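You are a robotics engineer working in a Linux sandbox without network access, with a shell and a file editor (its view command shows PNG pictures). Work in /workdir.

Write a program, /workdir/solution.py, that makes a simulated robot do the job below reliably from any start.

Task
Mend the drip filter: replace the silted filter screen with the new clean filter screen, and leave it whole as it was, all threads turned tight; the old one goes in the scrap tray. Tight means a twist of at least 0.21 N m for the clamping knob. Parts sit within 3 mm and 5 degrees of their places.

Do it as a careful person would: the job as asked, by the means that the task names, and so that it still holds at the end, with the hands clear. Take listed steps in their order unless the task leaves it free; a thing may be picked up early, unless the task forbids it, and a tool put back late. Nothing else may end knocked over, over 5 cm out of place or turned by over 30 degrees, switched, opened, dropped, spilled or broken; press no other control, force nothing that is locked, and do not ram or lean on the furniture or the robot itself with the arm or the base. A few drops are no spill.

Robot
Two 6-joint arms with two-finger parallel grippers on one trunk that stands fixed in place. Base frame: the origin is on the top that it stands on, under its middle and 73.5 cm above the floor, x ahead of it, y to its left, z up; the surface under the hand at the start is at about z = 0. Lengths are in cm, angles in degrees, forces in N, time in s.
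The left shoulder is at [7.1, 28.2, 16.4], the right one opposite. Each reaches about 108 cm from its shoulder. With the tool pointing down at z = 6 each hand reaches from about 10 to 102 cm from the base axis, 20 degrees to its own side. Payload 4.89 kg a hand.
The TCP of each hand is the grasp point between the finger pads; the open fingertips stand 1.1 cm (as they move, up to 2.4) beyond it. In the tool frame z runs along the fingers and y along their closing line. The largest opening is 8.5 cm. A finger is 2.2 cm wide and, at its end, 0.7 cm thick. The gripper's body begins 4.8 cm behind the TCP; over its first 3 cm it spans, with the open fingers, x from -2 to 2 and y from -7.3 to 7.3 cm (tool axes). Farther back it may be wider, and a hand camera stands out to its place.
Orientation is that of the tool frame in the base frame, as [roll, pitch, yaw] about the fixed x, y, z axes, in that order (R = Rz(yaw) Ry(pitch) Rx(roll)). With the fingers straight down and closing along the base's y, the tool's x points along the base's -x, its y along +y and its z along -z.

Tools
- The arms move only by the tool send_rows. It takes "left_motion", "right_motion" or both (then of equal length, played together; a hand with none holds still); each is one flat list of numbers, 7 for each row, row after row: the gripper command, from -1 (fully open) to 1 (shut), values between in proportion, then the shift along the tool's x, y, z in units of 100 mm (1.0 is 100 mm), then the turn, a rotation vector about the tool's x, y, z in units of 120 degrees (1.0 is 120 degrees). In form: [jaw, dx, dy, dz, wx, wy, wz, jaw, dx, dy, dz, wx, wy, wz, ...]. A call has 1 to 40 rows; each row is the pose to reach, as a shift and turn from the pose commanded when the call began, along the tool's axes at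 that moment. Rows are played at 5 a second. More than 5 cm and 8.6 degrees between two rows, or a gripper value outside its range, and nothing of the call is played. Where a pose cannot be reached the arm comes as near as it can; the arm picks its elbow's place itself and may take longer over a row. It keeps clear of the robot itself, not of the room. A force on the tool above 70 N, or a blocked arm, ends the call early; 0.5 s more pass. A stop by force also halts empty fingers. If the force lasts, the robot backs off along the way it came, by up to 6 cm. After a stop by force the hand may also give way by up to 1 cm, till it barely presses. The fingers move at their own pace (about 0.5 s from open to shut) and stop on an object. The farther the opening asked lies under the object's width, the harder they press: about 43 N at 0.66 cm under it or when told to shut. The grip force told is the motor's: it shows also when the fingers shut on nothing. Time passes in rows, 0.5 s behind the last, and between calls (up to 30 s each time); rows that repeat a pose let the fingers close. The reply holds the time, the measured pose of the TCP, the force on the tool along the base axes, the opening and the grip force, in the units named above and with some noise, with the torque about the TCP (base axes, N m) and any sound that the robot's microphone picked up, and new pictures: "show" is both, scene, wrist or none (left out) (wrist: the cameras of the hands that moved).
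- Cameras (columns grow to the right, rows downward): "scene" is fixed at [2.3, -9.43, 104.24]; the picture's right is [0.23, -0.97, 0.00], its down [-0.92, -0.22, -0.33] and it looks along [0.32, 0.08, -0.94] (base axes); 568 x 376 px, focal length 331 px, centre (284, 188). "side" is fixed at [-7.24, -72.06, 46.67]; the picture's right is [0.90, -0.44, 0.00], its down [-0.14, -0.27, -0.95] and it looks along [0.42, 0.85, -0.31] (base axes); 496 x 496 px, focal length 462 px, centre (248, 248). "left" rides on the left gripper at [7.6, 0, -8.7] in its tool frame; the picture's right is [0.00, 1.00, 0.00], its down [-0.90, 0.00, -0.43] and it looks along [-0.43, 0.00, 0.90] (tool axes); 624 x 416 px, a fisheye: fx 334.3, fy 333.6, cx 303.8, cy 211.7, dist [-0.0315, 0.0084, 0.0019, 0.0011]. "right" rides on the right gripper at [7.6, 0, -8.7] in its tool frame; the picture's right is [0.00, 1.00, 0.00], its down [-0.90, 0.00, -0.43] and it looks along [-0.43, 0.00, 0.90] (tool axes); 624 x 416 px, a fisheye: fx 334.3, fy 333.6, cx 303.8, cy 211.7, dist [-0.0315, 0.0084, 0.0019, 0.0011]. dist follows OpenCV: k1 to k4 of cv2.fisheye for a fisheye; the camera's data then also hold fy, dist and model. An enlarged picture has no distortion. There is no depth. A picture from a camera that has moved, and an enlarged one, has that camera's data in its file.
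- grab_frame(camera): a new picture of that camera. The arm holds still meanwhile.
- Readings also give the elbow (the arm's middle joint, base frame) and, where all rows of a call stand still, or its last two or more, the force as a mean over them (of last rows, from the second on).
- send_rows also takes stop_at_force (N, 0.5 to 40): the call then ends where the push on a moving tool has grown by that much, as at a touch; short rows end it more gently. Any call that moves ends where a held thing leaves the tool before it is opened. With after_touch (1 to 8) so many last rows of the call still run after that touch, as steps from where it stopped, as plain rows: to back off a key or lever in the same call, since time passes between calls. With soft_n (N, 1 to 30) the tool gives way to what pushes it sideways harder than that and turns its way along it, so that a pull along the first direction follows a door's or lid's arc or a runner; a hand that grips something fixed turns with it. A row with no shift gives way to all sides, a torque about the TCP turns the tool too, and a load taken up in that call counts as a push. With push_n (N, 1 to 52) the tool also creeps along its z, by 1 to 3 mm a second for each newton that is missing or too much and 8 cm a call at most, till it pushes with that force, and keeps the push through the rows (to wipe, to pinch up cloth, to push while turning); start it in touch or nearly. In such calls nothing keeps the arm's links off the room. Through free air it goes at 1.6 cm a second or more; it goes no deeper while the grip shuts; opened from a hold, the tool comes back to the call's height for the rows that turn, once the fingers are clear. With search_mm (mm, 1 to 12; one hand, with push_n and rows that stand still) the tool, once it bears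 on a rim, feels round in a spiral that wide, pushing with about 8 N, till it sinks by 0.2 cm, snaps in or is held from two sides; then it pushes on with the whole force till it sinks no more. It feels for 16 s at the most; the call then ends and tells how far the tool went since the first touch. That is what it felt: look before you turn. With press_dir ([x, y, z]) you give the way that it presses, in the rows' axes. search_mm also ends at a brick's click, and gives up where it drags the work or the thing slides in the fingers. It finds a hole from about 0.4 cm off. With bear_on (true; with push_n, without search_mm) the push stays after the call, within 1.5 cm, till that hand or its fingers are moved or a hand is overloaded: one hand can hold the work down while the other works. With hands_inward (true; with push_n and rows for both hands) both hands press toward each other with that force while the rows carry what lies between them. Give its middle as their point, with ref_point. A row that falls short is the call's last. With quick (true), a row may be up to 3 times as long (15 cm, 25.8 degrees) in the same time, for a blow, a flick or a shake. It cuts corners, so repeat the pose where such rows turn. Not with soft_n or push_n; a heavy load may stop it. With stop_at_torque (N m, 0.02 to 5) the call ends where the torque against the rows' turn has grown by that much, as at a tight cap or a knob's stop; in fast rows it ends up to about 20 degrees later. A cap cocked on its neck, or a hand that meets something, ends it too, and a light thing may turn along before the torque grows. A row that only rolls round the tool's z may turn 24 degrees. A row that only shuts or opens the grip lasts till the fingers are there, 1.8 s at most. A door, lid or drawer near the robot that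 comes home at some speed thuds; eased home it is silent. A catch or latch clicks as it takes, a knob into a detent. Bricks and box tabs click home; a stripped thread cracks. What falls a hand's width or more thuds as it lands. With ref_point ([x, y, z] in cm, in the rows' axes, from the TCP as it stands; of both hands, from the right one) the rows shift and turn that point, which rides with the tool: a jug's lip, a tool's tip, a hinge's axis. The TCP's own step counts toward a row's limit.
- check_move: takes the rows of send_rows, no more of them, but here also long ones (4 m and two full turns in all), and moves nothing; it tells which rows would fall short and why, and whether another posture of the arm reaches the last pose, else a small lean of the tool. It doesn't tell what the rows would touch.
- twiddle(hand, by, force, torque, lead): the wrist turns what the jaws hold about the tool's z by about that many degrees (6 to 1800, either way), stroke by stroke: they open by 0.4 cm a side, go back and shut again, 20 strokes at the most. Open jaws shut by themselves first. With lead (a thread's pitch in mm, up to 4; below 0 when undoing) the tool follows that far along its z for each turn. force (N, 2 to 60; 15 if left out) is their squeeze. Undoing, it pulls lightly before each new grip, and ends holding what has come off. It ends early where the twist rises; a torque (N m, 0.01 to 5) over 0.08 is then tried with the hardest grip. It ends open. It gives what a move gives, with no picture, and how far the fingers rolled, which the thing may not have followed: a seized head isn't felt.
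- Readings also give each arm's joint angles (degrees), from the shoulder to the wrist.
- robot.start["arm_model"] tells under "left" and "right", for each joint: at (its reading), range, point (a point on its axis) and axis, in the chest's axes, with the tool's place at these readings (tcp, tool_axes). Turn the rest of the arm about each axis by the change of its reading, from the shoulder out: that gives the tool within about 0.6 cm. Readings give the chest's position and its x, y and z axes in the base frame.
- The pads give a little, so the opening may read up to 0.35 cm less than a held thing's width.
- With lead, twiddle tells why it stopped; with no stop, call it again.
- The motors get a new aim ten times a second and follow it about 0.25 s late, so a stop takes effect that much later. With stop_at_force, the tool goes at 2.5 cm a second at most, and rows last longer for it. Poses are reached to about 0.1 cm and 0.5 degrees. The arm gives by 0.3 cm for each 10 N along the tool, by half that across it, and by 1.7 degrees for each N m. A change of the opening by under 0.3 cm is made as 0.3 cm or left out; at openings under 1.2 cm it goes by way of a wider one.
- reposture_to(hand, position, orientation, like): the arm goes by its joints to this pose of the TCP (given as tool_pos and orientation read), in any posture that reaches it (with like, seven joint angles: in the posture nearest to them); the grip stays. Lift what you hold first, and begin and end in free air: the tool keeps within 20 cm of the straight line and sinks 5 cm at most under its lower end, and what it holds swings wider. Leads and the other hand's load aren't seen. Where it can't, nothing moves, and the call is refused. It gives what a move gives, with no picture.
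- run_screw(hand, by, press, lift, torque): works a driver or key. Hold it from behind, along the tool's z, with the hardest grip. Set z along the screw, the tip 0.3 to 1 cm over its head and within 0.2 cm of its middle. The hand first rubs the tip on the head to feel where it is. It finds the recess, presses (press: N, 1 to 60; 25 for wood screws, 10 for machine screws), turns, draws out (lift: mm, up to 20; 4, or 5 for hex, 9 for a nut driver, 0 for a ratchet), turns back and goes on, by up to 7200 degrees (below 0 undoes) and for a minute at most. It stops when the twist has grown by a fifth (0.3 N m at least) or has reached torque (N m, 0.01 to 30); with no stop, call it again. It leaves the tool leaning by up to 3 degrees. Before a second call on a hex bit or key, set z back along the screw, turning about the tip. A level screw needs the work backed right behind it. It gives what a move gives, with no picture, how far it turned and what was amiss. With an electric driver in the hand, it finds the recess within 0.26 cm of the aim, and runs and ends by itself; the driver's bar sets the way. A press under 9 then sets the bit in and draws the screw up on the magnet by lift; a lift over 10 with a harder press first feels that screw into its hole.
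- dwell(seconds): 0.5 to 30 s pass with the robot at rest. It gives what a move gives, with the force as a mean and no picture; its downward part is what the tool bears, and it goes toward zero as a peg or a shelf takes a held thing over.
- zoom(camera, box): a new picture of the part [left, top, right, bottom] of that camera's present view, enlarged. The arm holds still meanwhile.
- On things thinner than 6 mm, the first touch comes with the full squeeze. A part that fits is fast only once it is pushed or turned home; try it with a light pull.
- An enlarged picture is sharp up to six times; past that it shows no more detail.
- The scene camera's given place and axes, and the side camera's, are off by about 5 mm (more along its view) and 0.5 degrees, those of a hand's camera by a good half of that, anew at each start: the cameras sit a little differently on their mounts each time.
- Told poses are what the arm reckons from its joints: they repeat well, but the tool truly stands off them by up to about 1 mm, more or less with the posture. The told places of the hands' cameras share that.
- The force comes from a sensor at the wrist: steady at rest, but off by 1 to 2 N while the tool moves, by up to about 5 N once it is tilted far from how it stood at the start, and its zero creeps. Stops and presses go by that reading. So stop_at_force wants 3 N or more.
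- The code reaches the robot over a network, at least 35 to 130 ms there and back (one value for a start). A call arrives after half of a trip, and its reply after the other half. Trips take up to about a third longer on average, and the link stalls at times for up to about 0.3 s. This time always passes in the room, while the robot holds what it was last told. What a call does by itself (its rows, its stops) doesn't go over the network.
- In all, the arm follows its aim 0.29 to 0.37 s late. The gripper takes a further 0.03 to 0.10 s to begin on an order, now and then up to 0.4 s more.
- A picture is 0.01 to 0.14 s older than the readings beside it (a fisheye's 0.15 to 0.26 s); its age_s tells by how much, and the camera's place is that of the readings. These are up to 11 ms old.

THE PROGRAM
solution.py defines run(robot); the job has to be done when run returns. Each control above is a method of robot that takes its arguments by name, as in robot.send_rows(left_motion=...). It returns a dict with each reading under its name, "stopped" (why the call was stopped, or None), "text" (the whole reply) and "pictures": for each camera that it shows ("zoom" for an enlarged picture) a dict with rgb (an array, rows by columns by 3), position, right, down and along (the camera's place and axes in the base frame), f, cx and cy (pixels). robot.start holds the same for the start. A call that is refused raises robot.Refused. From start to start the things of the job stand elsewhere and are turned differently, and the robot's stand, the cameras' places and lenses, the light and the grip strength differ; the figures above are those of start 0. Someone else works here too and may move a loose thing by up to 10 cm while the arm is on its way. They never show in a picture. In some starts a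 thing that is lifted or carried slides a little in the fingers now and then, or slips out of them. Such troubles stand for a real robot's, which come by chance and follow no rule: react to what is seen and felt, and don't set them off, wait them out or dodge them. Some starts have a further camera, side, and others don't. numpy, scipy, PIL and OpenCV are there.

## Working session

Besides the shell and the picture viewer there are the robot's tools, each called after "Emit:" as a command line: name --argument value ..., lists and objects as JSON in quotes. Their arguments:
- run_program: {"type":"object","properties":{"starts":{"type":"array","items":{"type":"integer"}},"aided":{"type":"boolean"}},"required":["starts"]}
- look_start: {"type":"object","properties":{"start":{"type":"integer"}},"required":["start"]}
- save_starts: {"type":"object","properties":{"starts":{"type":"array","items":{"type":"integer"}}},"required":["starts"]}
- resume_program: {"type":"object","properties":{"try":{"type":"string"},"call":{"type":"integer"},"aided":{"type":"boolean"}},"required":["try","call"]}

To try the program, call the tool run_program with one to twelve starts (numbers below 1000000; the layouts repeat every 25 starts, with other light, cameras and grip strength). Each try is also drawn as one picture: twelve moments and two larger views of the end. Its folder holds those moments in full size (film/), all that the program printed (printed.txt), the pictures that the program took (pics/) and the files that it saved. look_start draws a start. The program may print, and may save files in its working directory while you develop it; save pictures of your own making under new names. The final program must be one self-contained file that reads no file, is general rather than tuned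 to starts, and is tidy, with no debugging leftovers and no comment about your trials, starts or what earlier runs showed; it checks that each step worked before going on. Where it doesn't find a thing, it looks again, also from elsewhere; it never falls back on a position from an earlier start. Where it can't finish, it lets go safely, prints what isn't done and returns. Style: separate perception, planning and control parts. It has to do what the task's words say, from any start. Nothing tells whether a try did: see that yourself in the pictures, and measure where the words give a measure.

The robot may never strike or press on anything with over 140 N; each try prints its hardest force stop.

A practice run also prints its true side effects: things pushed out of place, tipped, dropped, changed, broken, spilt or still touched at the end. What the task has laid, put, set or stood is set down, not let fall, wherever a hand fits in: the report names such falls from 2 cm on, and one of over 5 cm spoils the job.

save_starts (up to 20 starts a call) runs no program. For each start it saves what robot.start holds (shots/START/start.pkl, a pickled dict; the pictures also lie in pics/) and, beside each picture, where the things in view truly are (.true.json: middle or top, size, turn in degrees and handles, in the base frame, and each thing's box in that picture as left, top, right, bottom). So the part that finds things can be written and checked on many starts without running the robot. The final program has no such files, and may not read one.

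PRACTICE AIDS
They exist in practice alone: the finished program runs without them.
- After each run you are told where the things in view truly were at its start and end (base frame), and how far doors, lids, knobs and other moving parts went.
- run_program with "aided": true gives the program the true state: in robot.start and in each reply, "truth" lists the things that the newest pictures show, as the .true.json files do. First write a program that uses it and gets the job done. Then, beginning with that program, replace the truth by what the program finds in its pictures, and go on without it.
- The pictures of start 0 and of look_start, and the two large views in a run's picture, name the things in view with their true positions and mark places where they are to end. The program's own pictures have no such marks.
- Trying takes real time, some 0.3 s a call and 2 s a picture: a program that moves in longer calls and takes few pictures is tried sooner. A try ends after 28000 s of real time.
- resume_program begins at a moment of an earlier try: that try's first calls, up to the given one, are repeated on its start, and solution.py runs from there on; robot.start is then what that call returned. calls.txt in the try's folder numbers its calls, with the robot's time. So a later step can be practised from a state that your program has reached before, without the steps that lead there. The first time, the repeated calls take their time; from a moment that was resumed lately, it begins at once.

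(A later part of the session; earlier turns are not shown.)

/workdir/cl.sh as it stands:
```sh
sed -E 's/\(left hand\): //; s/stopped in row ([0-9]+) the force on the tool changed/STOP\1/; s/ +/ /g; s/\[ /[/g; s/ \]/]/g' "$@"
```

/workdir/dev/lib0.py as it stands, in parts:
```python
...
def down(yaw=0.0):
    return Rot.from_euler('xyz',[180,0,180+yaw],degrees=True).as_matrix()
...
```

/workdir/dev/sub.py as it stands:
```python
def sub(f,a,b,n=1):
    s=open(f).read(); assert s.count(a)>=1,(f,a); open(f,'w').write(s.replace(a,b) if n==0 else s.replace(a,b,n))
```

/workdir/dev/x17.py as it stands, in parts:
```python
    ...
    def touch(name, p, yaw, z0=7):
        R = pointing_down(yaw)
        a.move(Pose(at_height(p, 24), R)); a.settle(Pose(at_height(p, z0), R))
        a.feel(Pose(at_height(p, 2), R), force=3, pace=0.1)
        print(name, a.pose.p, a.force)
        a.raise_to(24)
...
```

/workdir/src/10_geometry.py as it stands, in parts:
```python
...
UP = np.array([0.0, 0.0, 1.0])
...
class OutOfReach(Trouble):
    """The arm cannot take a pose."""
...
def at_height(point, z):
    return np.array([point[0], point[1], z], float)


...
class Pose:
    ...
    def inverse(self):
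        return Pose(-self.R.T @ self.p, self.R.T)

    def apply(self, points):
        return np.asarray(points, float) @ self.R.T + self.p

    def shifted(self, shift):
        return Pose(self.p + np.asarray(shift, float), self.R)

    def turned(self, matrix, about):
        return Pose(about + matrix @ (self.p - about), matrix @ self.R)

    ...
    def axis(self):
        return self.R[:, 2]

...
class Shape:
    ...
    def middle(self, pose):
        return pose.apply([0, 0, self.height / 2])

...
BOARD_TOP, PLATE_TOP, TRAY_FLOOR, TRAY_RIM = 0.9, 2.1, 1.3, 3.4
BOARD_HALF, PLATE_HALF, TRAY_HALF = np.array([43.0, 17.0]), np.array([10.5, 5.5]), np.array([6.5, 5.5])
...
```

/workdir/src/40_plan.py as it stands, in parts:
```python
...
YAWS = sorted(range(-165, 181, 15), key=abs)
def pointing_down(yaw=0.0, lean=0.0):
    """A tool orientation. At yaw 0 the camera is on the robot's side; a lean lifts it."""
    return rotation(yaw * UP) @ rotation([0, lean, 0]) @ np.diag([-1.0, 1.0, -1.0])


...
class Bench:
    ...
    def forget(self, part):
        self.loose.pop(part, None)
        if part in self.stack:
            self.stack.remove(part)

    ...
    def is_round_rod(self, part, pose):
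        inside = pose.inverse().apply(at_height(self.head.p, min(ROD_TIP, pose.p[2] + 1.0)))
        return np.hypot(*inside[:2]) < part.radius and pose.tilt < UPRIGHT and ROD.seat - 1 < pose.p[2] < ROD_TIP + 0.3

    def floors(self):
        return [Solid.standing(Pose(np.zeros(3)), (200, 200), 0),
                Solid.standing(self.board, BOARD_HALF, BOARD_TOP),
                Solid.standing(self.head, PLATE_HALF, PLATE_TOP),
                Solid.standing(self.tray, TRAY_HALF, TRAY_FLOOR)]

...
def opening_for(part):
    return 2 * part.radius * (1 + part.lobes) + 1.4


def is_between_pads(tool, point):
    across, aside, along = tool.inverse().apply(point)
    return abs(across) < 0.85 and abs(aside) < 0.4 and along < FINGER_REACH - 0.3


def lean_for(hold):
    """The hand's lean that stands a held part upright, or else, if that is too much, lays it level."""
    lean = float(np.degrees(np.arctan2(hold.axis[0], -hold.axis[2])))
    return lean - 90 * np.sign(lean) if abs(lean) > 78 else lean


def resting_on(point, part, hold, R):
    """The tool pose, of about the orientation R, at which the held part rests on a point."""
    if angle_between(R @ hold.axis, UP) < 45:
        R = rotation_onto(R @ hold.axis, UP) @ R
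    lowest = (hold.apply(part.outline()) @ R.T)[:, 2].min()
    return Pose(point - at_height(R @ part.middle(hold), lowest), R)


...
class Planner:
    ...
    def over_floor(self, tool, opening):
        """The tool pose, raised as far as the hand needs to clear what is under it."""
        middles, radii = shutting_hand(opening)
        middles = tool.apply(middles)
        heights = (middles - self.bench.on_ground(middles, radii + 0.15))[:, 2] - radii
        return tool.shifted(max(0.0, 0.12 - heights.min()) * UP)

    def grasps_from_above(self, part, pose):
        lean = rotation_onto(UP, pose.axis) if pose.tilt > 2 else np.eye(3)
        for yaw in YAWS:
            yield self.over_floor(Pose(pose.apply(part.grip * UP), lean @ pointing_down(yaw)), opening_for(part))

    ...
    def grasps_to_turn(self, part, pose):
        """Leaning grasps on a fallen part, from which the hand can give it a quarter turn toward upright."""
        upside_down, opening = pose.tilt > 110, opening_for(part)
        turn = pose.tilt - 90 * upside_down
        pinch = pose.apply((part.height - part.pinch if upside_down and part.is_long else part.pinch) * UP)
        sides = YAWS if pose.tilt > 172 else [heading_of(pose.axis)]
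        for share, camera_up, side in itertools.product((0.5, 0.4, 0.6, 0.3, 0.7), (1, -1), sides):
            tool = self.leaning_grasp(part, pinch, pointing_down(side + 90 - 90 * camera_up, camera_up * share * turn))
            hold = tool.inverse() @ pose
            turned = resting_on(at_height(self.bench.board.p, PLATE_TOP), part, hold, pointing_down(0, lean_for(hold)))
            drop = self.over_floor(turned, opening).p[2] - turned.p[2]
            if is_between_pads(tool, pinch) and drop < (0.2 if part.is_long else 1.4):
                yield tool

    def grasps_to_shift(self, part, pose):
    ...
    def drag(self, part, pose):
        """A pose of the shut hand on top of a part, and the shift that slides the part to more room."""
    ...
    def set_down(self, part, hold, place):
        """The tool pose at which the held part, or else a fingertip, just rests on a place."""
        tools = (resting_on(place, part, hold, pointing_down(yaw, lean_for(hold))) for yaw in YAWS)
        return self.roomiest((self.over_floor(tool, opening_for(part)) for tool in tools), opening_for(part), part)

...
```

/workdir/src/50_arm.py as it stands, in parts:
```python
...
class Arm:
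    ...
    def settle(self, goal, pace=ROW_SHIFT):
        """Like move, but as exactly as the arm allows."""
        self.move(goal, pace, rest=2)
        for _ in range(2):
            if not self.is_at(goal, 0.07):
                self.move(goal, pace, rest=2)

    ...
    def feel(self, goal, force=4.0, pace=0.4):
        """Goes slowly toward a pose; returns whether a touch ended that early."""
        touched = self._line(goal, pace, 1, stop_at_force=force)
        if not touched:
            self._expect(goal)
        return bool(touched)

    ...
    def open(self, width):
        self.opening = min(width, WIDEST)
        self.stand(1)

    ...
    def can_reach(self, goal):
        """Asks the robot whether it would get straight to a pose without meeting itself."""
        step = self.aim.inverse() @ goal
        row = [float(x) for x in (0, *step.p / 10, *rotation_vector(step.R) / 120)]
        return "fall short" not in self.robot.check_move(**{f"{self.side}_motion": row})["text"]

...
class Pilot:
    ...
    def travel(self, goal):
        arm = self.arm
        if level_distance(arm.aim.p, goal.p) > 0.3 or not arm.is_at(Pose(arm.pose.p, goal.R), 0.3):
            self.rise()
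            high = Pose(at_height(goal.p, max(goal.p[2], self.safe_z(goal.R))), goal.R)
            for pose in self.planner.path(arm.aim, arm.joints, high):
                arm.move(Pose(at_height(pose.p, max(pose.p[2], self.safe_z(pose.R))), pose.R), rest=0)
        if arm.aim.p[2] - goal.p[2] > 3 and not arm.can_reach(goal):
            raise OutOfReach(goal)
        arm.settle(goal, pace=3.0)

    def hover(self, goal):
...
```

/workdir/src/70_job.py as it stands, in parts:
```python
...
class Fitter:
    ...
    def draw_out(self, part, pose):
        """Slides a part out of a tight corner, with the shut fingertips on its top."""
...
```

```bash
cd /workdir && cat src/70_job.py
```

```text
# ======================================================================================
# Control: handling the parts
# ======================================================================================

WRIST_SWEEP = 155.0        # a stroke takes the last joint from this angle to its opposite
THREAD_MOUTH = 17.45       # the height of the knob's underside where its thread begins to take
TIGHTENING_TORQUE = 0.37   # N m; the knob counts as tight from 0.21 on
FINAL_TURN = 15.0          # degrees beyond that, as the torque is restless under a hard grip and peaks early


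class Fitter:
    """Takes, lays down, fits and screws the filter's parts. Each skill checks its own outcome."""

    def __init__(self, scout):
        self.scout, self.pilot, self.arm, self.bench = scout, scout.pilot, scout.arm, scout.bench
        self.planner = self.pilot.planner

    # ---- taking and letting go

    def reach_for(self, part, pose):
        """Brings the open fingers round a part; returns its pose as seen from there."""
        arm, scout = self.arm, self.scout
        grasp = self.planner.grasp(part, pose)
        top = max(pose.apply(part.outline())[:, 2].max(), ROD_TIP * self.bench.is_round_rod(part, pose))
        back = (pose.axis if 2 < pose.tilt < UPRIGHT else UP) * (top + FINGER_REACH + 1.2 - grasp.p[2])
        arm.open(opening_for(part))
        self.pilot.travel(grasp.shifted(back))
        seen = scout.confirm(part, pose, 1.2)
        if seen is None:
            raise Trouble(f"the {part.name} is no longer where it was")
        grasp = self.planner.over_floor(grasp.shifted(part.middle(seen) - part.middle(pose)), arm.opening)
        arm.settle(grasp.shifted(back))
        touched = arm.feel(grasp)
        if arm.pose.p[2] > grasp.p[2] + 0.3:
            raise OutOfReach(grasp, "the fingers met something" if touched else None)
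        pose = scout.confirm(part, seen, 0.6, between_fingers=True)
        if pose is None:
            raise Trouble(f"the {part.name} is not between the fingers")
        centred = Pose(at_height(grasp.p + part.middle(pose) - part.middle(seen), arm.aim.p[2]), grasp.R)
        if level_distance(arm.pose.p, centred.p) > 0.07:
            arm.settle(centred)
        return pose

    def shut_on(self, part):
        self.arm.shut()
        if not 1.7 * part.radius < self.arm.width < 2.1 * part.radius:
            raise Trouble(f"the fingers did not shut on the {part.name}")

    def lift(self):
        """Lifts the held part; one that is round the rod is drawn straight off it."""
        part, pose = self.pilot.load, self.pilot.load_pose
        if self.bench.is_round_rod(part, pose):
            tool = self.over_rod(pose.p[2] + 0.3) if pose.tilt > 2 else self.arm.aim
            clear = tool.shifted((ROD_TIP + 0.5 - pose.p[2]) * UP)
            if pose.tilt > 2 and self.arm.feel(tool, force=12) or self.arm.feel(clear, force=8, pace=0.5):
                self.let_go()
                raise Trouble(f"the {part.name} sticks on the rod")
        self.pilot.rise()
        self.scout.check_hold()

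    def draw_out(self, part, pose):
        """Slides a part out of a tight corner, with the shut fingertips on its top."""
        tool, shift = self.planner.drag(part, pose)
        self.arm.shut()
        self.pilot.travel(tool.shifted(2.0 * UP))
        self.arm.feel(tool.shifted(-1.0 * UP), force=3.0, pace=0.3)
        self.arm.drag(shift, force=5.0)
        self.bench.loose[part] = pose.shifted(shift)

    def pick_up(self, part):
        pose = self.scout.find_part(part)
        try:
            pose = self.reach_for(part, pose)
        except NoRoom:
            if not self.bench.is_round_rod(part, pose):
                self.draw_out(part, pose)
            raise
        self.shut_on(part)
        if part is KNOB and pose.p[2] > CONE.seat and pose.tilt < UPRIGHT:
            pose = self.unscrew(pose)
        self.note_load(part, pose)
        self.lift()

    def note_load(self, part, pose):
        self.bench.forget(part)
        self.pilot.load, self.pilot.hold = part, self.arm.pose.inverse() @ pose

    def take(self, part):
        """Ends with the part held from above. One that has fallen over is stood up first."""
        for _ in range(6):
            if self.pilot.load is None:
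                self.pick_up(part)
            if self.pilot.holds_from_above:
                return
            self.park()
            pose = self.bench.loose[part]
            if pose.tilt < UPRIGHT:
                self.bench.loose[part] = self.scout.examine(part, part.middle(pose)) or pose
        raise Trouble(f"the {part.name} could not be stood upright")

    def note_release(self):
        self.bench.loose[self.pilot.load] = self.pilot.load_pose
        self.pilot.load = None

    def let_go(self):
        self.arm.open(opening_for(self.pilot.load))
        self.note_release()
        self.pilot.rise()

    def recover(self, slipped):
        """After a trouble: takes the hand back to a safe height, open unless it carries a part."""
        if slipped:
            self.pilot.load = None
            self.arm.stand(8)
        if self.pilot.load:
            return self.lift()
        if self.arm.opening == 0:
            self.arm.open(self.arm.width + 1.8)
        self.pilot.rise()
        self.arm.open(WIDEST)

    # ---- laying down

    def set_down(self, place):
        part, arm, pilot = self.pilot.load, self.arm, self.pilot
        self.scout.check_hold()
        pilot.travel(self.planner.set_down(part, pilot.hold, place).shifted(3.2 * UP))
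        self.scout.check_hold()
        tool = self.planner.over_floor(resting_on(place, part, pilot.hold, arm.aim.R), opening_for(part))
        arm.settle(tool.shifted(3.0 * UP))
        lowest = self.planner.over_floor(tool.shifted(-2.0 * UP), opening_for(part))
        if not arm.feel(lowest.shifted(-1.2 * UP), force=3.0, pace=0.3):
            raise Trouble(f"nothing bore the {part.name} where it was to stand")
        if arm.pose.p[2] > tool.p[2] + 0.5 and self.scout.check_hold():
            tool = self.planner.over_floor(resting_on(place, part, pilot.hold, arm.aim.R), opening_for(part))
            if arm.pose.p[2] > tool.p[2] + 0.8:
                raise Trouble(f"something is in the way of the {part.name}")
        self.let_go()

    def park(self):
        """Sets the held part down on the board."""
        for place in self.planner.free_places(self.pilot.load, self.pilot.hold):
            try:
                if self.scout.is_bare_board(place, 3.0):
                    return self.set_down(place)
            except Trouble:
                self.planner.shunned.append(place)
                raise
        raise Trouble("there is no free place on the board")

    def scrap(self):
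        self.scout.find_tray()
        self.set_down(self.planner.place_in_tray())
        if not self.is_scrapped():
            raise Trouble(f"the {SILTED.name} is not in the tray")

    def is_scrapped(self):
        pose = self.scout.find_part(SILTED)
        self.scout.find_tray()
        return is_in_tray(SILTED, pose, self.bench.tray)

    # ---- putting on the rod

    def over_rod(self, z):
        """The tool pose that holds the part upright on the rod's axis, its underside at a height."""
        return resting_on(at_height(self.bench.head.p, z), self.pilot.load, self.pilot.hold, self.arm.aim.R)

    def measure_hold(self):
        """A part whose hold is poor, or cannot be measured, is set down to be taken afresh."""
        if not (self.scout.check_hold() and self.pilot.holds_firmly):
            name = self.pilot.load.name
            self.park()
            raise Trouble(f"the {name} did not sit well in the fingers")

    def lower_to(self, z, slack):
        """Lowers the held part along the rod until it bears; returns whether it got down to z."""
        if not self.arm.feel(self.over_rod(z - 0.6)):
            raise Trouble(f"nothing bore the {self.pilot.load.name} on the rod")
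        if self.pilot.load_pose.p[2] > z + 0.25:
            self.scout.check_hold()
        return self.pilot.load_pose.p[2] < z + slack

    def slip_onto_rod(self, z, slack, wrist=None):
        """Brings the held part over the rod and down it, until its underside is at a height."""
        arm = self.arm
        self.scout.find_rod()
        self.measure_hold()
        self.pilot.hover(self.over_rod(ROD_TIP))
        if wrist is not None:
            arm.wind_wrist(wrist)
        self.measure_hold()
        arm.settle(self.over_rod(ROD_TIP + 0.6), pace=1.0)
        if self.lower_to(z, slack):
            return
        arm.settle(self.over_rod(self.pilot.load_pose.p[2] + 0.4))
        if self.lower_to(z, slack):
            return
        arm.stand(push_n=6, search_mm=4)
        if level_distance(self.pilot.load_pose.p, self.bench.head.p) < 0.5:
            self.scout.note_rod(self.pilot.load_pose.p)
        arm.move(arm.aim.shifted(0.15 * UP))
        if not self.lower_to(z, slack):
            raise Trouble(f"the {self.pilot.load.name} did not go down the rod")

    def put_on_rod(self):
        part = self.pilot.load
        self.slip_onto_rod(part.seat, 0.9)
        self.let_go()
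        self.check_seat(part)

    def check_seat(self, part):
        seat = self.bench.seat(part)
        pose = self.scout.look_for(part, seat)
        if not pose or np.linalg.norm(part.middle(pose) - part.middle(seat)) > 0.3 or pose.tilt > 3.5:
            raise Trouble(f"the {part.name} does not sit in its place")
        self.bench.forget(part)
        self.bench.stack.append(part)

    # ---- the clamping knob

    def stroke(self, degrees, z, **options):
        """Turns the gripped knob, following its thread from the TCP height z; returns whether that was stopped."""
        return self.arm.roll(degrees, at_height(self.bench.head.p, z - PITCH * degrees / 360), **options)

    def regrip(self, wrist, z):
        arm = self.arm
        arm.open(opening_for(KNOB))
        arm.wind_wrist(wrist)
        centred = Pose(at_height(self.bench.head.p, z), pointing_down(yaw_and_swing(arm.aim.R)[0]))
        if not arm.is_at(centred, 0.1):
            arm.settle(centred)
        self.shut_on(KNOB)

    def comes_up(self):
        """Whether the gripped knob follows a light pull."""
        start = self.arm.aim
        if self.arm.feel(start.shifted(0.5 * UP), pace=0.1):
            self.arm.move(start)
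            return False
        return True

    def unscrew(self, pose):
        """Undoes the gripped knob until it is free; returns its pose then."""
        arm = self.arm
        z, grip = arm.aim.p[2], arm.aim.p[2] - pose.p[2]
        seems_free = pose.p[2] > THREAD_MOUTH - 0.2 or not self.bench.is_round_rod(KNOB, pose)
        if seems_free and self.comes_up():
            return pose.shifted((arm.pose.p[2] - z) * UP)
        self.scout.note_rod(pose.p)
        for _ in range(14):
            self.regrip(-WRIST_SWEEP, z)
            if self.stroke(-2 * WRIST_SWEEP, z):
                raise Trouble("the hand was stopped while undoing the clamping knob")
            z = arm.aim.p[2]
            if z - grip > THREAD_MOUTH - 0.15 and self.comes_up():
                return Pose(arm.pose.p - grip * UP)
        raise Trouble("the clamping knob does not come off")

    def start_thread(self):
        """Sets the held knob on the rod's tip and gives it its first turn."""
        self.slip_onto_rod(THREAD_MOUTH, 0.22, wrist=WRIST_SWEEP)
        self.note_release()
        start, rod = self.arm.aim.shifted(-0.08 * UP), self.bench.head.p
        turns = np.linspace(0, 2 * WRIST_SWEEP - 10, MOST_ROWS - 1)
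        self.arm.follow([start.turned(rotation(-turn * UP), rod).shifted(-PITCH * turn / 360 * UP) for turn in turns])
        self.arm.open(opening_for(KNOB))
        self.pilot.rise()

    def is_knob_on_thread(self):
        pose = self.scout.find_part(KNOB)
        return self.bench.is_round_rod(KNOB, pose) and pose.tilt < 4 and pose.p[2] < THREAD_MOUTH + 0.25

    def run_down(self):
        """Turns the knob down until it bears on the housing."""
        arm = self.arm
        pose = self.reach_for(KNOB, self.bench.pose_of(KNOB))
        self.scout.note_rod(pose.p)
        z, grip, stalls = arm.aim.p[2], arm.aim.p[2] - pose.p[2], 0
        for stroke in range(14):
            self.regrip(WRIST_SWEEP, z)
            pace = ROW_ROLL if z - grip > KNOB.seat + 0.25 else ROW_TURN
            stalls += bool(self.stroke(2 * WRIST_SWEEP, z, pace=pace, stop_at_torque=0.14))
            z = arm.aim.p[2]
            self.bench.loose[KNOB] = Pose(at_height(self.bench.head.p, z - grip))
            if stalls and z - grip < KNOB.seat + 0.3:
                return
            if stalls > 2 or stroke == 0 and self.comes_up():
                break
        self.note_load(KNOB, self.unscrew(Pose(arm.pose.p - grip * UP)))
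        raise Trouble("the clamping knob did not run down its thread")

    def tighten(self):
        """Tightens the knob, tries that torque once more with a fresh grip, and gives it a last short turn."""
        arm = self.arm
        arm.open(opening_for(KNOB))
        arm.wind_wrist(60.0)
        reached = 0
        for _ in range(4):
            reached += arm.twist_to(TIGHTENING_TORQUE, 30 if reached else 180)
            if reached == 2:
                self.shut_on(KNOB)
                arm.roll(FINAL_TURN, pace=0.5)
                arm.open(opening_for(KNOB))
                return self.pilot.rise()
        raise Trouble("the clamping knob does not get tight")

    def screw_on(self):
        if self.pilot.load or not self.is_knob_on_thread():
            self.take(KNOB)
            self.start_thread()
            if not self.is_knob_on_thread():
                raise Trouble("the clamping knob did not take the thread")
        self.run_down()
        self.tighten()
        self.check_seat(KNOB)
```

```bash
cd /workdir && cat sec.sh; grep -v '^\[' runs/056_start22/printed.txt | head -50 | cut -c1-200; echo ------; grep -v '^\[' runs/056_start24/printed.txt | head -40 | cut -c1-200
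```

```text
awk -v a=$3 -v b=$4 '$1>=a && $1<=b' runs/$1_start$2/log.txt | ./cl.sh | cut -c1-190
146.5  FORCED DROP clamping knob d 6.7 ([46.3, 4.2, 2.5], 90)
198.3   drag [45.23  8.59  5.5 ] by [-1.16  4.35  0.  ] F [-1.5 -0.8 -0.4]
198.3 While trying to take off the clamping knob: there is no room for the hand.
271.0 While trying to take off the clamping knob: the hand cannot get to [ 22.8 -14.5   8.6] that way.
322.7 While trying to take off the clamping knob: the fingers did not shut on the clamping knob.
508.7 Not done: take off the clamping knob; take off the housing; take off the pressure cone; put the silted screen in the scrap t
------
147.3  FORCED DROP clamping knob d 3.8 ([12.7, 20.3, 0.8], 0)
556.8  FORCED DROP clamping knob d 5.0 ([6.7, -0.2, 1.6], 90)
658.3 While trying to screw the clamping knob tight: there is no room for the hand.
1172.6 While trying to screw the clamping knob tight: the clamping knob was not found.
1437.9   drag [ 35.1  -13.33   4.56] by [-3.18  3.18  0.  ] F [ 0.5 -0.8  2.2]
1437.9 While trying to screw the clamping knob tight: there is no room for the hand.
1460.9 While trying to screw the clamping knob tight: the clamping knob is no longer where it was.
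1547.5 Not done: screw the clamping knob tight; see that the silted screen is still in the tray
```

```bash
cd /workdir && cat dev/trace.py | head -80; cat dev/x18.py
```

```text
# ---- dev tracing
import pickle as _pk, time as _time, traceback as _tb
np.set_printoptions(precision=2,suppress=True,linewidth=200)
_log=open('log.txt','w'); _S=dict(t=0,n=0,truth={},depth=0)
def print(*a):
    _log.write('%6.1f '%_S['t']+' '*_S['depth']+' '.join(str(x) for x in a)+'\n'); _log.flush()
_TN={'clamping knob':'clamping knob','housing':'filter housing','pressure cone':'pressure cone','clean screen':'clean filter screen','silted screen':'silted filter screen','rod':'filter head'}
def _err(shape,pose):
    t=_S['truth'].get(_TN.get(shape.name))
    if not t: return ''
    return 'err %s true tilt %s'%(shape.middle(pose)-t['centre'],t['tilt'])
class _Robot:
    def __init__(s,r): s._r=r; s.start=r.start
    def __getattr__(s,k):
        f=getattr(s._r,k)
        if k=='Refused': return f
        def g(**kw):
            r=f(**kw); _S['t']=r.get('clock',_S['t']); _S['last']=r
            if r.get('pictures'):
                _S['truth']={t['name']:t for t in r.get('truth',[])}; _S['n']+=1
                j=_S['job']
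                _pk.dump(dict(pic=list(r['pictures'].values())[0],truth=r.get('truth'),tool=(j.arm.pose.p,j.arm.pose.R),gain=j.scout.eye.gain,mount=j.scout.eye.mount and (j.scout.eye.mount.p,j.scout.eye.mount.R),head=j.bench.head and (j.bench.head.p,j.bench.head.R)),open('d%03d_%s.pkl'%(_S['n'],k),'wb'))
            if k=='send_rows' and r['stopped'] and 'left_motion' in kw: print('  stop:',r['stopped'][11:40],r['left_tool_pos'],r['left_contact_force'],r['left_moment'],r['left_gripper_width'])
            return r
        return g
def _wrap(cls,name,after=None):
    f=getattr(cls,name)
    def g(self,*a,**k):
        if not after: print(name,*[x.name for x in a if isinstance(x,Shape)]); _S['depth']+=1
        try: r=f(self,*a,**k)
        finally:
            if not after: _S['depth']-=1
        if after: print(name,after(self,r,*a))
        return r
    setattr(cls,name,g)
def _wrapf(name,after):
    f=globals()[name]
    def g(*a,**k):
        r=f(*a,**k); t=after(r,*a)
        if t: print(name,t)
        return r
    globals()[name]=g
_wrapf('fit_near',lambda r,v,sh,*a: v.dist is None and '#%d %s %.2f %s tilt %.1f %s'%(_S['n'],sh.name,r.score,sh.middle(r.pose),r.pose.tilt,_err(sh,r.pose)))
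_wrapf('fit_held',lambda r,v,sh,tool,ex: '#%d %s %.2f moved %s swing %.1f tilt %.1f %s'%(_S['n'],sh.name,r.score,tool.R.T@(sh.middle(r.pose)-sh.middle(ex)),angle_between(r.pose.axis,ex.axis),r.pose.tilt,_err(sh,r.pose)))
_wrapf('solve_mount',lambda r,s,g: len(s)==8 and '%s %s %s err %.3f'%(r[0].p,rotation_vector(r[0].R),r[1],r[2]))
_wrapf('sightings',lambda r,v,sh,*a: '#%d %s '%(_S['n'],sh.name)+' '.join('%s'%(sh.middle(f).round(1)) for f in r[:3])+' true %s'%(_S['truth'].get(_TN[sh.name]) or {}).get('centre'))
_wrapf('find_plan',lambda r,*a: '#%d %s'%(_S['n'],r and (r.p,round(heading_of(r.R[:,0])))))
_wrapf('find_leaflet',lambda r,*a: str(r))
for _m in 'draw_out pick_up set_down put_on_rod unscrew start_thread run_down tighten recover'.split(): _wrap(Fitter,_m)
_wrap(Fitter,'shut_on',lambda s,r,p:'w %.2f F %s'%(s.arm.width,s.arm.force))
_wrap(Fitter,'stroke',lambda s,r,*a:'%s F %s M %s'%(s.arm.pose.p,s.arm.force,s.arm.moment))
_wrap(Fitter,'lower_to',lambda s,r,*a:'%s underside %s rod %s F %s'%(r,s.pilot.load_pose.p,s.bench.head.p[:2],s.arm.force))
_wrap(Arm,"drag",lambda s,r,*n:'%s by %s F %s'%(s.pose.p,n[0],s.force))
_wrap(Arm,"twist_to",lambda s,r,*n:'%s rolled %s'%(r,_S['last'].get('fingers rolled')))
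_wrapf('fit_anyhow',lambda r,v,sh,*a: '#%d %s %.2f ev %.0f col %.2f %s tilt %.1f hd %.0f %s'%(_S['n'],sh.name,r.score,r.evidence,max(colour_share(x,sh,r.pose)[0] for x in v),sh.middle(r.pose),r.pose.tilt,heading_of(r.pose.axis),_err(sh,r.pose)))
_wrap(Scout,'is_bare_board',lambda s,r,p,*a:'%s %s'%(p,r))
def run(robot):
    r=_Robot(robot); j=_S['job']=Job(r); j.robot=r
    try: DEV(j) if 'DEV' in globals() else j.do()
    except Exception: print(_tb.format_exc())


# ---- dev: parts are let fall close to the filter
def DEV(j):
    import builtins
    a,P=j.arm,j.pilot
    rng=np.random.default_rng(int(abs(a.pose.p[0]*100+j.spare_arm.pose.p[1]*1000))%100000+SEED)
    lifts=dict(n=0); chosen={int(rng.choice([0,0,2,2,1])),int(rng.choice([5,7,7,4,6]))}; print('DROPS at',chosen)
    seen=set(); lift=Fitter.lift
    def mylift(s):
        lift(s); part=P.load
        key=(part.name,SILTED not in j.bench.stack and part is not SILTED)
        if key in seen: return
        seen.add(key); lifts['n']+=1
        if lifts['n']-1 not in chosen: return
        d=rng.uniform(3,11); place=j.bench.head.p+d*heading(rng.uniform(0,360))
        try: P.hover(Pose(place,a.aim.R))
        except Trouble: return
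        a.open(8); j.robot.dwell(seconds=2); a.shut()
        t=[t for t in j.robot._r.grab_frame(camera='scene').get('truth',[]) if t['name']==_TN[part.name]]
        print('FORCED DROP',part.name,'d %.1f'%d,t and (t[0]['centre'],t[0]['tilt']))
        raise Slipped('forced')
    Fitter.lift=mylift
    j.do()
    last=None
    for l in open('log.txt'):
        if any(w in l for w in('While','Not done','mended','FORCED',' drag ')) and 'forced' not in l and l[8:]!=last: builtins.print(l.strip()[:130]); last=l[8:]
SEED=0
```

```bash
cd /workdir && ./sec.sh 056 22 140 520 | head -110
```

```text
 146.5 FORCED DROP clamping knob d 6.7 ([46.3, 4.2, 2.5], 90)
 146.5 While trying to take off the clamping knob: forced.
 146.5 recover
 151.6 pick_up clamping knob
 158.4 find_plan #14 (array([37.75, 4. , 0.]), 90)
 158.4 sightings #14 clamping knob [45.9 4.3 2.6] [16.9 42.1 2.6] true [46.3, 4.2, 2.5]
 174.1 fit_anyhow #17 clamping knob 0.74 ev 166 col 0.93 [46.3 4.28 2.4] tilt 90.0 hd 99 err [-0. 0.08 -0.1] true tilt 90
 174.1 draw_out clamping knob
 194.4 stop: row 10 the force [46.34, 4.24, 6.74] [-1.6, -0.6, 0.7] [0.1, -0.14, -0.08] 0.0
 198.3 drag [45.23 8.59 5.5] by [-1.16 4.35 0.] F [-1.5 -0.8 -0.4]
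 198.3 While trying to take off the clamping knob: there is no room for the hand.
 198.3 recover
 202.9 pick_up clamping knob
 207.6 fit_near #18 clamping knob 0.28 [46.3 7.04 2.4] tilt 91.9 err [0.4 0.94 0.7] true tilt 180
 211.7 find_plan #19 (array([37.85, 3.8 , 0.]), 90)
 211.7 sightings #19 clamping knob [45.7 6.1 1.7] [43.7 4.3 2.6] true [45.9, 6.1, 1.7]
 223.8 fit_anyhow #22 clamping knob 0.80 ev 254 col 1.00 [45.89 6.17 1.68] tilt 179.8 hd -173 err [-0.01 0.07 -0.02] true tilt 180
 244.1 fit_near #23 clamping knob 0.77 [45.93 6.17 1.73] tilt 179.1 err [0.03 0.07 0.03] true tilt 180
 248.2 fit_near #24 clamping knob 0.83 [45.95 6.16 1.72] tilt 179.0 err [0.05 0.06 0.02] true tilt 180
 249.8 shut_on w 3.28 F [-0.1 -0.1 0.5]
 252.1 fit_held #25 clamping knob 0.81 moved [0.01 -0.03 -0.02] swing 0.2 tilt 179.2 err [0.06 0.03 0.01] true tilt 180
 262.8 is_bare_board [24.34 -13.6 0.9] True
 262.8 set_down
 262.8 fit_held #27 clamping knob 0.79 moved [0.01 0. 0.01] swing 0.2 tilt 179.1 err [-0.06 0.07 0.02] true tilt 180
 271.0 While trying to take off the clamping knob: the hand cannot get to [22.8 -14.5 8.6] that way.
 271.0 recover
 271.0 fit_held #28 clamping knob 0.81 moved [-0.01 -0.01 -0.06] swing 0.4 tilt 89.9 err [-0.04 0. 0.14] true tilt 91
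 280.3 is_bare_board [41.92 26.58 0.9] True
 280.3 set_down
 280.3 fit_held #30 clamping knob 0.78 moved [-0. 0.01 -0.] swing 0.2 tilt 179.0 err [-0.05 0.01 0.03] true tilt 180
 287.9 fit_held #31 clamping knob 0.65 moved [0.01 -0. -0.01] swing 0.3 tilt 89.8 err [-0.01 0.01 0.12] true tilt 91
 293.7 stop: row 10 the force [43.44, 27.38, 6.13] [-0.6, -4.8, 0.8] [0.08, -0.06, -0.43] 3.17
 293.7 fit_held #32 clamping knob 0.66 moved [-0.01 -0. 0.01] swing 0.1 tilt 90.0 err [-0.05 0.02 0.1] true tilt 91
 299.2 pick_up clamping knob
 306.2 fit_near #33 clamping knob 0.58 [41.1 26.58 6.05] tilt 91.8 err [-0.9 0.08 3.55] true tilt 90
 314.9 fit_near #34 clamping knob 0.54 [41.72 26.64 6.08] tilt 93.0 err [-0.28 0.14 3.58] true tilt 90
 319.6 fit_near #35 clamping knob 0.60 [41.67 26.57 6.21] tilt 93.9 err [-0.33 0.07 3.71] true tilt 90
 322.7 While trying to take off the clamping knob: the fingers did not shut on the clamping knob.
 322.7 recover
 327.3 pick_up clamping knob
 334.1 fit_near #36 clamping knob 0.57 [41. 26.6 5.89] tilt 91.9 err [-1. 0.1 3.39] true tilt 90
 342.9 fit_near #37 clamping knob 0.54 [41.69 26.66 6.01] tilt 93.2 err [-0.31 0.16 3.51] true tilt 90
 347.7 fit_near #38 clamping knob 0.61 [41.75 26.4 6.2] tilt 94.1 err [-0.25 -0.1 3.7] true tilt 90
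 350.8 While trying to take off the clamping knob: the fingers did not shut on the clamping knob.
 350.8 recover
 355.3 pick_up clamping knob
 362.1 fit_near #39 clamping knob 0.57 [41.04 26.61 5.81] tilt 91.8 err [-0.96 0.11 3.31] true tilt 90
 370.9 fit_near #40 clamping knob 0.54 [41.77 26.64 5.72] tilt 92.8 err [-0.23 0.14 3.22] true tilt 90
 375.6 fit_near #41 clamping knob 0.55 [41.68 26.66 5.54] tilt 92.5 err [-0.32 0.16 3.04] true tilt 90
 378.7 While trying to take off the clamping knob: the fingers did not shut on the clamping knob.
 378.7 recover
 383.2 pick_up clamping knob
 390.0 fit_near #42 clamping knob 0.60 [41.05 26.59 5.7] tilt 91.8 err [-0.95 0.09 3.2] true tilt 90
 400.2 fit_near #43 clamping knob 0.54 [41.96 26.22 5.89] tilt 92.7 err [-0.04 -0.28 3.39] true tilt 90
 404.9 fit_near #44 clamping knob 0.55 [41.7 26.59 5.92] tilt 94.1 err [-0.3 0.09 3.42] true tilt 90
 407.9 While trying to take off the clamping knob: the fingers did not shut on the clamping knob.
 407.9 recover
 412.5 pick_up clamping knob
 419.2 fit_near #45 clamping knob 0.57 [41.07 26.59 5.72] tilt 91.8 err [-0.93 0.09 3.22] true tilt 90
 428.3 fit_near #46 clamping knob 0.53 [41.68 26.66 6.02] tilt 93.1 err [-0.32 0.16 3.52] true tilt 90
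 434.4 fit_near #47 clamping knob 0.60 [41.71 26.45 6.2] tilt 94.1 err [-0.29 -0.05 3.7] true tilt 90
 437.4 While trying to take off the clamping knob: the fingers did not shut on the clamping knob.
 437.4 recover
 442.0 pick_up clamping knob
 448.8 fit_near #48 clamping knob 0.58 [41.03 26.6 5.84] tilt 91.8 err [-0.97 0.1 3.34] true tilt 90
 457.7 fit_near #49 clamping knob 0.53 [41.7 26.64 6.01] tilt 93.5 err [-0.3 0.14 3.51] true tilt 90
 462.4 fit_near #50 clamping knob 0.59 [41.63 26.59 6.24] tilt 94.3 err [-0.37 0.09 3.74] true tilt 90
 464.1 While trying to take off the clamping knob: the fingers did not shut on the clamping knob.
 464.1 recover
 468.6 pick_up clamping knob
 475.4 fit_near #51 clamping knob 0.59 [41.04 26.62 5.81] tilt 91.9 err [-0.96 0.12 3.31] true tilt 90
 484.3 fit_near #52 clamping knob 0.55 [41.74 26.64 5.61] tilt 92.7 err [-0.26 0.14 3.11] true tilt 90
 489.0 fit_near #53 clamping knob 0.52 [41.67 26.64 5.53] tilt 92.6 err [-0.33 0.14 3.03] true tilt 90
 494.8 While trying to take off the clamping knob: the fingers did not shut on the clamping knob.
 494.8 recover
 508.7 Not done: take off the clamping knob; take off the housing; take off the pressure cone; put the silted screen in the scrap tray; fit the clean screen; fit the pressure cone; fit the h
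```

```bash
cd /workdir && ./sec.sh 056 13 560 680 | head -60
```

```text
 561.0 fit_held #84 housing 0.81 moved [-0. -0. -0.] swing 0.0 tilt 0.2 err [0.04 0.02 -0.08] true tilt 0
 570.7 stop: row 33 the force [38.42, 8.54, 14.57] [-0.7, -0.4, 2.2] [0.09, -0.12, 0.03] 5.59
 570.7 lower_to True underside [38.42 8.53 6.36] rod [38.35 8.51] F [-0.7 -0.4 2.2]
 574.7 fit_near #85 housing 0.81 [38.4 8.52 11.47] tilt 0.1 err [0. 0.02 -0.13] true tilt 0
 574.7 Done: fit the housing.
 579.3 fit_near #86 clamping knob 0.95 [33.11 23.9 1.64] tilt 0.4 err [0.01 -0. -0.06] true tilt 0
 579.3 pick_up clamping knob
 580.9 fit_near #87 clamping knob 0.95 [33.12 23.9 1.64] tilt 0.5 err [0.02 0. -0.06] true tilt 0
 584.7 fit_near #88 clamping knob 0.87 [33.16 23.91 1.69] tilt 0.3 err [0.06 0.01 -0.01] true tilt 0
 588.7 fit_near #89 clamping knob 0.87 [33.15 23.91 1.69] tilt 0.3 err [0.05 0.01 -0.01] true tilt 0
 590.9 shut_on w 3.35 F [-0.9 0. 0.6]
 593.2 fit_held #90 clamping knob 0.80 moved [-0.02 -0.02 0.] swing 0.4 tilt 0.7 err [-0.03 -0.01 -0.05] true tilt 1
 602.9 FORCED DROP clamping knob d 7.8 ([36.8, 16.3, 1.7], 0)
 602.9 While trying to screw the clamping knob tight: forced.
 602.9 recover
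 611.5 find_plan #91 (array([37.95, 8.35, 0.]), 30)
 611.5 sightings #91 clamping knob [36.6 16.2 1.7] [35.4 -32. 2.6] true [36.8, 16.3, 1.7]
 623.8 fit_anyhow #94 clamping knob 0.90 ev 243 col 1.00 [36.76 16.26 1.71] tilt 0.4 hd 172 err [-0.04 -0.04 0.01] true tilt 0
 623.8 pick_up clamping knob
 637.2 fit_near #95 clamping knob 0.95 [36.78 16.24 1.67] tilt 0.5 err [-0.02 -0.06 -0.03] true tilt 0
 643.0 stop: row 7 the force [36.88, 16.16, 8.33] [-1.2, 1.6, 3.3] [-0.27, -0.17, 0.01] 5.2
 643.0 While trying to screw the clamping knob tight: the hand cannot get to [36.8 16.2 6.] that way: stopped in row 7 the force on the tool passed its limit at 70 N (the readings are from a
 643.0 recover
 649.8 fit_near #96 clamping knob 0.95 [36.78 16.26 1.67] tilt 0.6 err [-0.02 -0.04 -0.03] true tilt 0
 649.8 pick_up clamping knob
 651.5 fit_near #97 clamping knob 0.95 [36.78 16.26 1.67] tilt 0.5 err [-0.02 -0.04 -0.03] true tilt 0
 660.0 fit_near #98 clamping knob 0.95 [36.81 16.26 1.66] tilt 0.3 err [0.01 -0.04 -0.04] true tilt 0
 664.0 fit_near #99 clamping knob 0.95 [36.81 16.26 1.66] tilt 0.5 err [0.01 -0.04 -0.04] true tilt 0
 666.2 shut_on w 3.35 F [-1.4 0.3 0.8]
 668.5 fit_held #100 clamping knob 0.90 moved [-0.01 -0.06 -0.05] swing 0.7 tilt 0.5 err [-0.01 -0.03 -0.04] true tilt 1
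 676.4 is_bare_board [33.16 23.88 0.9] True
 676.4 set_down
 676.4 fit_held #102 clamping knob 0.89 moved [-0. -0. -0.01] swing 0.5 tilt 28.5 err [-0.06 -0.03 -0.04] true tilt 28
```

```bash
cd /workdir && rm -rf src_bak5 && cp -r src src_bak5 && python3 - <<'EOF'
exec(open('dev/sub.py').read())
P='src/40_plan.py'
sub(P,'''def lean_for(hold):
    """The hand's lean that stands a held part upright, or else, if that is too much, lays it level."""
    lean = float(np.degrees(np.arctan2(hold.axis[0], -hold.axis[2])))
    return lean - 90 * np.sign(lean) if abs(lean) > 78 else lean


''','')
sub(P,'''    def grasps_from_above(self, part, pose):''','''    def lean_for(self, part, hold, slack=0.0):
        """The hand's lean for setting a held part down: upright if the floor allows it, else level or upside down."""
        upright = float(np.degrees(np.arctan2(hold.axis[0], -hold.axis[2])))
        leans = [upright - quarter * np.sign(upright) for quarter in (0, 90, 180)]
        for lean in leans:
            tool = resting_on(at_height(self.bench.board.p, PLATE_TOP), part, hold, pointing_down(0, lean))
            drop = self.over_floor(tool, opening_for(part)).p[2] - tool.p[2]
            if abs(lean) < 78 and drop < (0.2 if part.is_long else 1.4) + slack:
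                return lean
        return min(leans, key=abs)

    def grasps_from_above(self, part, pose):''')
sub(P,'''        upside_down, opening = pose.tilt > 110, opening_for(part)
''','''        upside_down = pose.tilt > 110
''')
sub(P,'''            turned = resting_on(at_height(self.bench.board.p, PLATE_TOP), part, hold, pointing_down(0, lean_for(hold)))
            drop = self.over_floor(turned, opening).p[2] - turned.p[2]
            if is_between_pads(tool, pinch) and drop < (0.2 if part.is_long else 1.4):
                yield tool
''','''            turned = Pose(tool.p, pointing_down(0, self.lean_for(part, hold))) @ hold
            if is_between_pads(tool, pinch) and turned.tilt < 90 * upside_down + 10:
                yield tool
''')
sub(P,'''        tools = (resting_on(place, part, hold, pointing_down(yaw, lean_for(hold))) for yaw in YAWS)
''','''        lean = self.lean_for(part, hold, slack=0.5)
        tools = (resting_on(place, part, hold, pointing_down(yaw, lean)) for yaw in YAWS)
''')
sub(P,'''    def floors(self):''','''    def lies_free(self, part, pose):
        """Whether a part is neither round the rod nor over the tray."""
        over_tray = np.all(np.abs(self.tray.inverse().apply(part.middle(pose))[:2]) < TRAY_HALF + 0.5)
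        return not (over_tray or self.is_round_rod(part, pose))

    def floors(self):''')
J='src/70_job.py'
sub(J,'''            if not self.bench.is_round_rod(part, pose):
                self.draw_out(part, pose)''','''            if self.bench.lies_free(part, pose):
                self.draw_out(part, pose)''')
sub(J,'''        self.arm.feel(tool.shifted(-1.0 * UP), force=3.0, pace=0.3)
        self.arm.drag(shift, force=5.0)
        self.bench.loose[part] = pose.shifted(shift)
''','''        self.bench.forget(part)
        if self.arm.feel(tool.shifted(-1.0 * UP), force=3.0, pace=0.3):
            self.arm.drag(shift, force=5.0)
''')
sub(J,'''        if not 1.7 * part.radius < self.arm.width < 2.1 * part.radius:
''','''        if not 1.7 * part.radius < self.arm.width < 2.1 * part.radius:
            self.bench.loose.pop(part, None)
''')
A='src/50_arm.py'
sub(A,'''        if arm.aim.p[2] - goal.p[2] > 3 and not arm.can_reach(goal):
            raise OutOfReach(goal)
        arm.settle(goal, pace=3.0)
''','''        if arm.aim.p[2] - goal.p[2] > 3:
            self.descend(goal)
        arm.settle(goal, pace=3.0)

    def descend(self, goal):
        """Goes down among the things, slowly enough to stop at a touch."""
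        if not self.arm.can_reach(goal):
            raise OutOfReach(goal)
        if self.arm.feel(goal, force=10.0, pace=0.5):
            raise OutOfReach(goal, "it met something")
''')
EOF
grep -n "lean_for" src/*.py dev/*.py | cut -c1-150; cat dev/cases.py; cat dev/cover.py
```

```text
src/40_plan.py:292:    def lean_for(self, part, hold, slack=0.0):
src/40_plan.py:325:            turned = Pose(tool.p, pointing_down(0, self.lean_for(part, hold))) @ hold
src/40_plan.py:372:        lean = self.lean_for(part, hold, slack=0.5)
dev/keep_clean.py:907:def lean_for(hold):
dev/keep_clean.py:986:            turned = resting_on(at_height(self.bench.board.p, PLATE_TOP), part, hold, pointing_down(0, lean_for(hold)))
dev/keep_clean.py:1009:        tools = (resting_on(place, part, hold, pointing_down(yaw, lean_for(hold))) for yaw in YAWS)
dev/solution_019.py:888:def lean_for(hold):
dev/solution_019.py:966:            turned = resting_on(at_height(self.bench.board.p, PLATE_TOP), part, hold, pointing_down(0, lean_for(hold)))
dev/solution_019.py:989:        tools = (resting_on(place, part, hold, pointing_down(yaw, lean_for(hold))) for yaw in YAWS)
dev/solution_025.py:902:def lean_for(hold):
dev/solution_025.py:981:            turned = resting_on(at_height(self.bench.board.p, PLATE_TOP), part, hold, pointing_down(0, lean_for(hold)))
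dev/solution_025.py:1004:        tools = (resting_on(place, part, hold, pointing_down(yaw, lean_for(hold))) for yaw in YAWS)
dev/solution_029.py:907:def lean_for(hold):
dev/solution_029.py:986:            turned = resting_on(at_height(self.bench.board.p, PLATE_TOP), part, hold, pointing_down(0, lean_for(hold)))
dev/solution_029.py:1009:        tools = (resting_on(place, part, hold, pointing_down(yaw, lean_for(hold))) for yaw in YAWS)
dev/solution_043.py:907:def lean_for(hold):
dev/solution_043.py:986:            turned = resting_on(at_height(self.bench.board.p, PLATE_TOP), part, hold, pointing_down(0, lean_for(hold)))
dev/solution_043.py:1009:        tools = (resting_on(place, part, hold, pointing_down(yaw, lean_for(hold))) for yaw in YAWS)
dev/solution_050.py:908:def lean_for(hold):
dev/solution_050.py:995:            turned = resting_on(at_height(self.bench.board.p, PLATE_TOP), part, hold, pointing_down(0, lean_for(hold)))
dev/solution_050.py:1020:        tools = (resting_on(place, part, hold, pointing_down(yaw, lean_for(hold))) for yaw in YAWS)
exec(open('dev/cover.py').read().split("if __name__")[0])
def show(name,part,po,*lay,stack=3):
    b,P=setup(*lay); b.stack=[CLEAN,CONE,HOUSING][:stack]
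    t=time.process_time()
    try:
        g=P.grasp(part,po); y,sw=yaw_and_swing(g.R); print(name,kind(P,part,po),g.p,'yaw %.0f'%y,'swing',sw.round(),'room %.2f'%P.room(g,opening_for(part),part),'%.1fs'%(time.process_time()-t))
    except Trouble as e: print(name,e)
L23=(23,(36.9,21.0),-43,(41.9,-16.1),-89,(34.3,14.8),-89)
show('23a',KNOB,Pose(np.array([42.2,25.9,0.9])),*L23)
show('23b',KNOB,Pose(np.array([36.1,15.1,2.1])),*L23)
show('13',KNOB,Pose(np.array([37.3,2.9,2.1])),13,(38.4,8.5),-149,(41.9,-27.4),-91,(34,5),-91)
show('14',HOUSING,HOUSING.posed([17.4,26.7,3.7],heading(119)),14,(32.7,17.8),-128,(18.9,-5.7),-9,(31.6,14.4),-90,stack=2)
show('21',KNOB,KNOB.posed([23.0,27.4,1.7],-UP),21,(34.6,20),-53,(40.1,-19.5),-92,(34.1,11.7),-92)
show('21b',KNOB,KNOB.posed([23.9,28.1,1.7],-UP),21,(34.6,20),-53,(40.1,-19.5),-92,(34.1,11.7),-92)
show('19',KNOB,KNOB.posed([32.3,18.2,2.04],rotation(25*np.cross(UP,heading(129)))@UP),19,(35.5,12),-149,(39.1,-18.2),-91,(32.9,13),-91)
show('19b',KNOB,Pose(np.array([29.5,17.4,0.9])),19,(35.5,12),-149,(39.1,-18.2),-91,(32.9,13),-91)
def dshow(name,part,po,*lay,stack=3):
    b,P=setup(*lay); b.stack=[CLEAN,CONE,HOUSING][:stack]
    t=time.process_time()
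    try:
        g,sh=P.drag(part,po); y,sw=yaw_and_swing(g.R); print('drag',name,g.p,'yaw %.0f'%y,'swing',sw.round(),'shift',sh,'in head',b.head.inverse().apply(po.p),b.head.R.T@sh,'room %.2f'%P.room(g,1.6,part),'%.1fs'%(time.process_time()-t))
    except Trouble as e: print('drag',name,e)
dshow('13',KNOB,Pose(np.array([37.3,2.9,2.1])),13,(38.4,8.5),-149,(41.9,-27.4),-91,(34,5),-91)
dshow('21b',KNOB,KNOB.posed([23.9,28.1,1.7],-UP),21,(34.6,20),-53,(40.1,-19.5),-92,(34.1,11.7),-92)
dshow('19',KNOB,KNOB.posed([32.3,18.2,2.04],rotation(25*np.cross(UP,heading(129)))@UP),19,(35.5,12),-149,(39.1,-18.2),-91,(32.9,13),-91)
dshow('14',HOUSING,HOUSING.posed([17.4,26.7,3.7],heading(119)),14,(32.7,17.8),-128,(18.9,-5.7),-9,(31.6,14.4),-90,stack=2)
exec(open('dev/env.py').read())
import pickle
class FakeArm:
    def __init__(s,st): s.linkage=Linkage(st,'left'); s.joints=np.array(st['left_joint angles'])
def setup(n,head,hy,tray,ty,board,by):
    st=pickle.load(open(f'shots/{n}/start.pkl','rb'))
    b=Bench(); b.head=Pose(at_height(head,0),rotation(hy*UP)); b.tray=Pose(at_height(tray,0),rotation(ty*UP)); b.board=Pose(at_height(board,0),rotation(by*UP))
    b.add_wall(66); b.add_leaflet(np.array([54.7,-6.8,0]))
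    return b,Planner(b,FakeArm(st))
def rest(b,part,xy,posture,hd):
    if posture=='up': po=Pose(at_height(xy,0))
    elif posture=='down': po=part.flipped(Pose(at_height(xy,0)))
    else: po=part.posed(at_height(xy,part.radius*(1+0.5*part.lobes)),heading(hd))
    pts=po.apply(part.outline())
    g=b.on_ground(pts)[:,2]
    c=b.on_ground(part.middle(po))[2]
    if g.max()>c: return None
    po=po.shifted(c*UP)
    if gap([s for s in b.obstacles(part)],po.apply(part.outline())).min()<-0.6: return None
    return po
def kind(P,part,po):
    try: P.grasp(part,po,False); return '.'
    except Trouble: pass
    try: P.grasp(part,po); return 'f'
    except Trouble: pass
    try: P.drag(part,po); return 'd'
    except Trouble: return 'X'
def row(a):
    part,stack,posture,hd,x=a
    part={p.name:p for p in (KNOB,CONE,HOUSING,CLEAN)}[part]
    b,P=setup(23,(36.9,21.0),-43,(41.9,-16.1),-89,(34.3,14.8),-89)
    b.stack=[CLEAN,CONE,HOUSING][:stack]
    out=''
    for y in np.arange(36,5.9,-1.0):
        po=rest(b,part,(x,y),posture,hd)
        out+=' ' if po is None else kind(P,part,po)
    return out
if __name__=='__main__':
    from multiprocessing import Pool
    cases=eval(sys.argv[1]); xs=np.arange(50,23,-1.5)
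    with Pool(os.cpu_count()) as p:
        R=[p.map(row,[(*c,x) for x in xs]) for c in cases]
    print(' | '.join(str(c)[:31].ljust(31) for c in cases))
    for i in range(len(xs)): print(' | '.join(r[i] for r in R))
```

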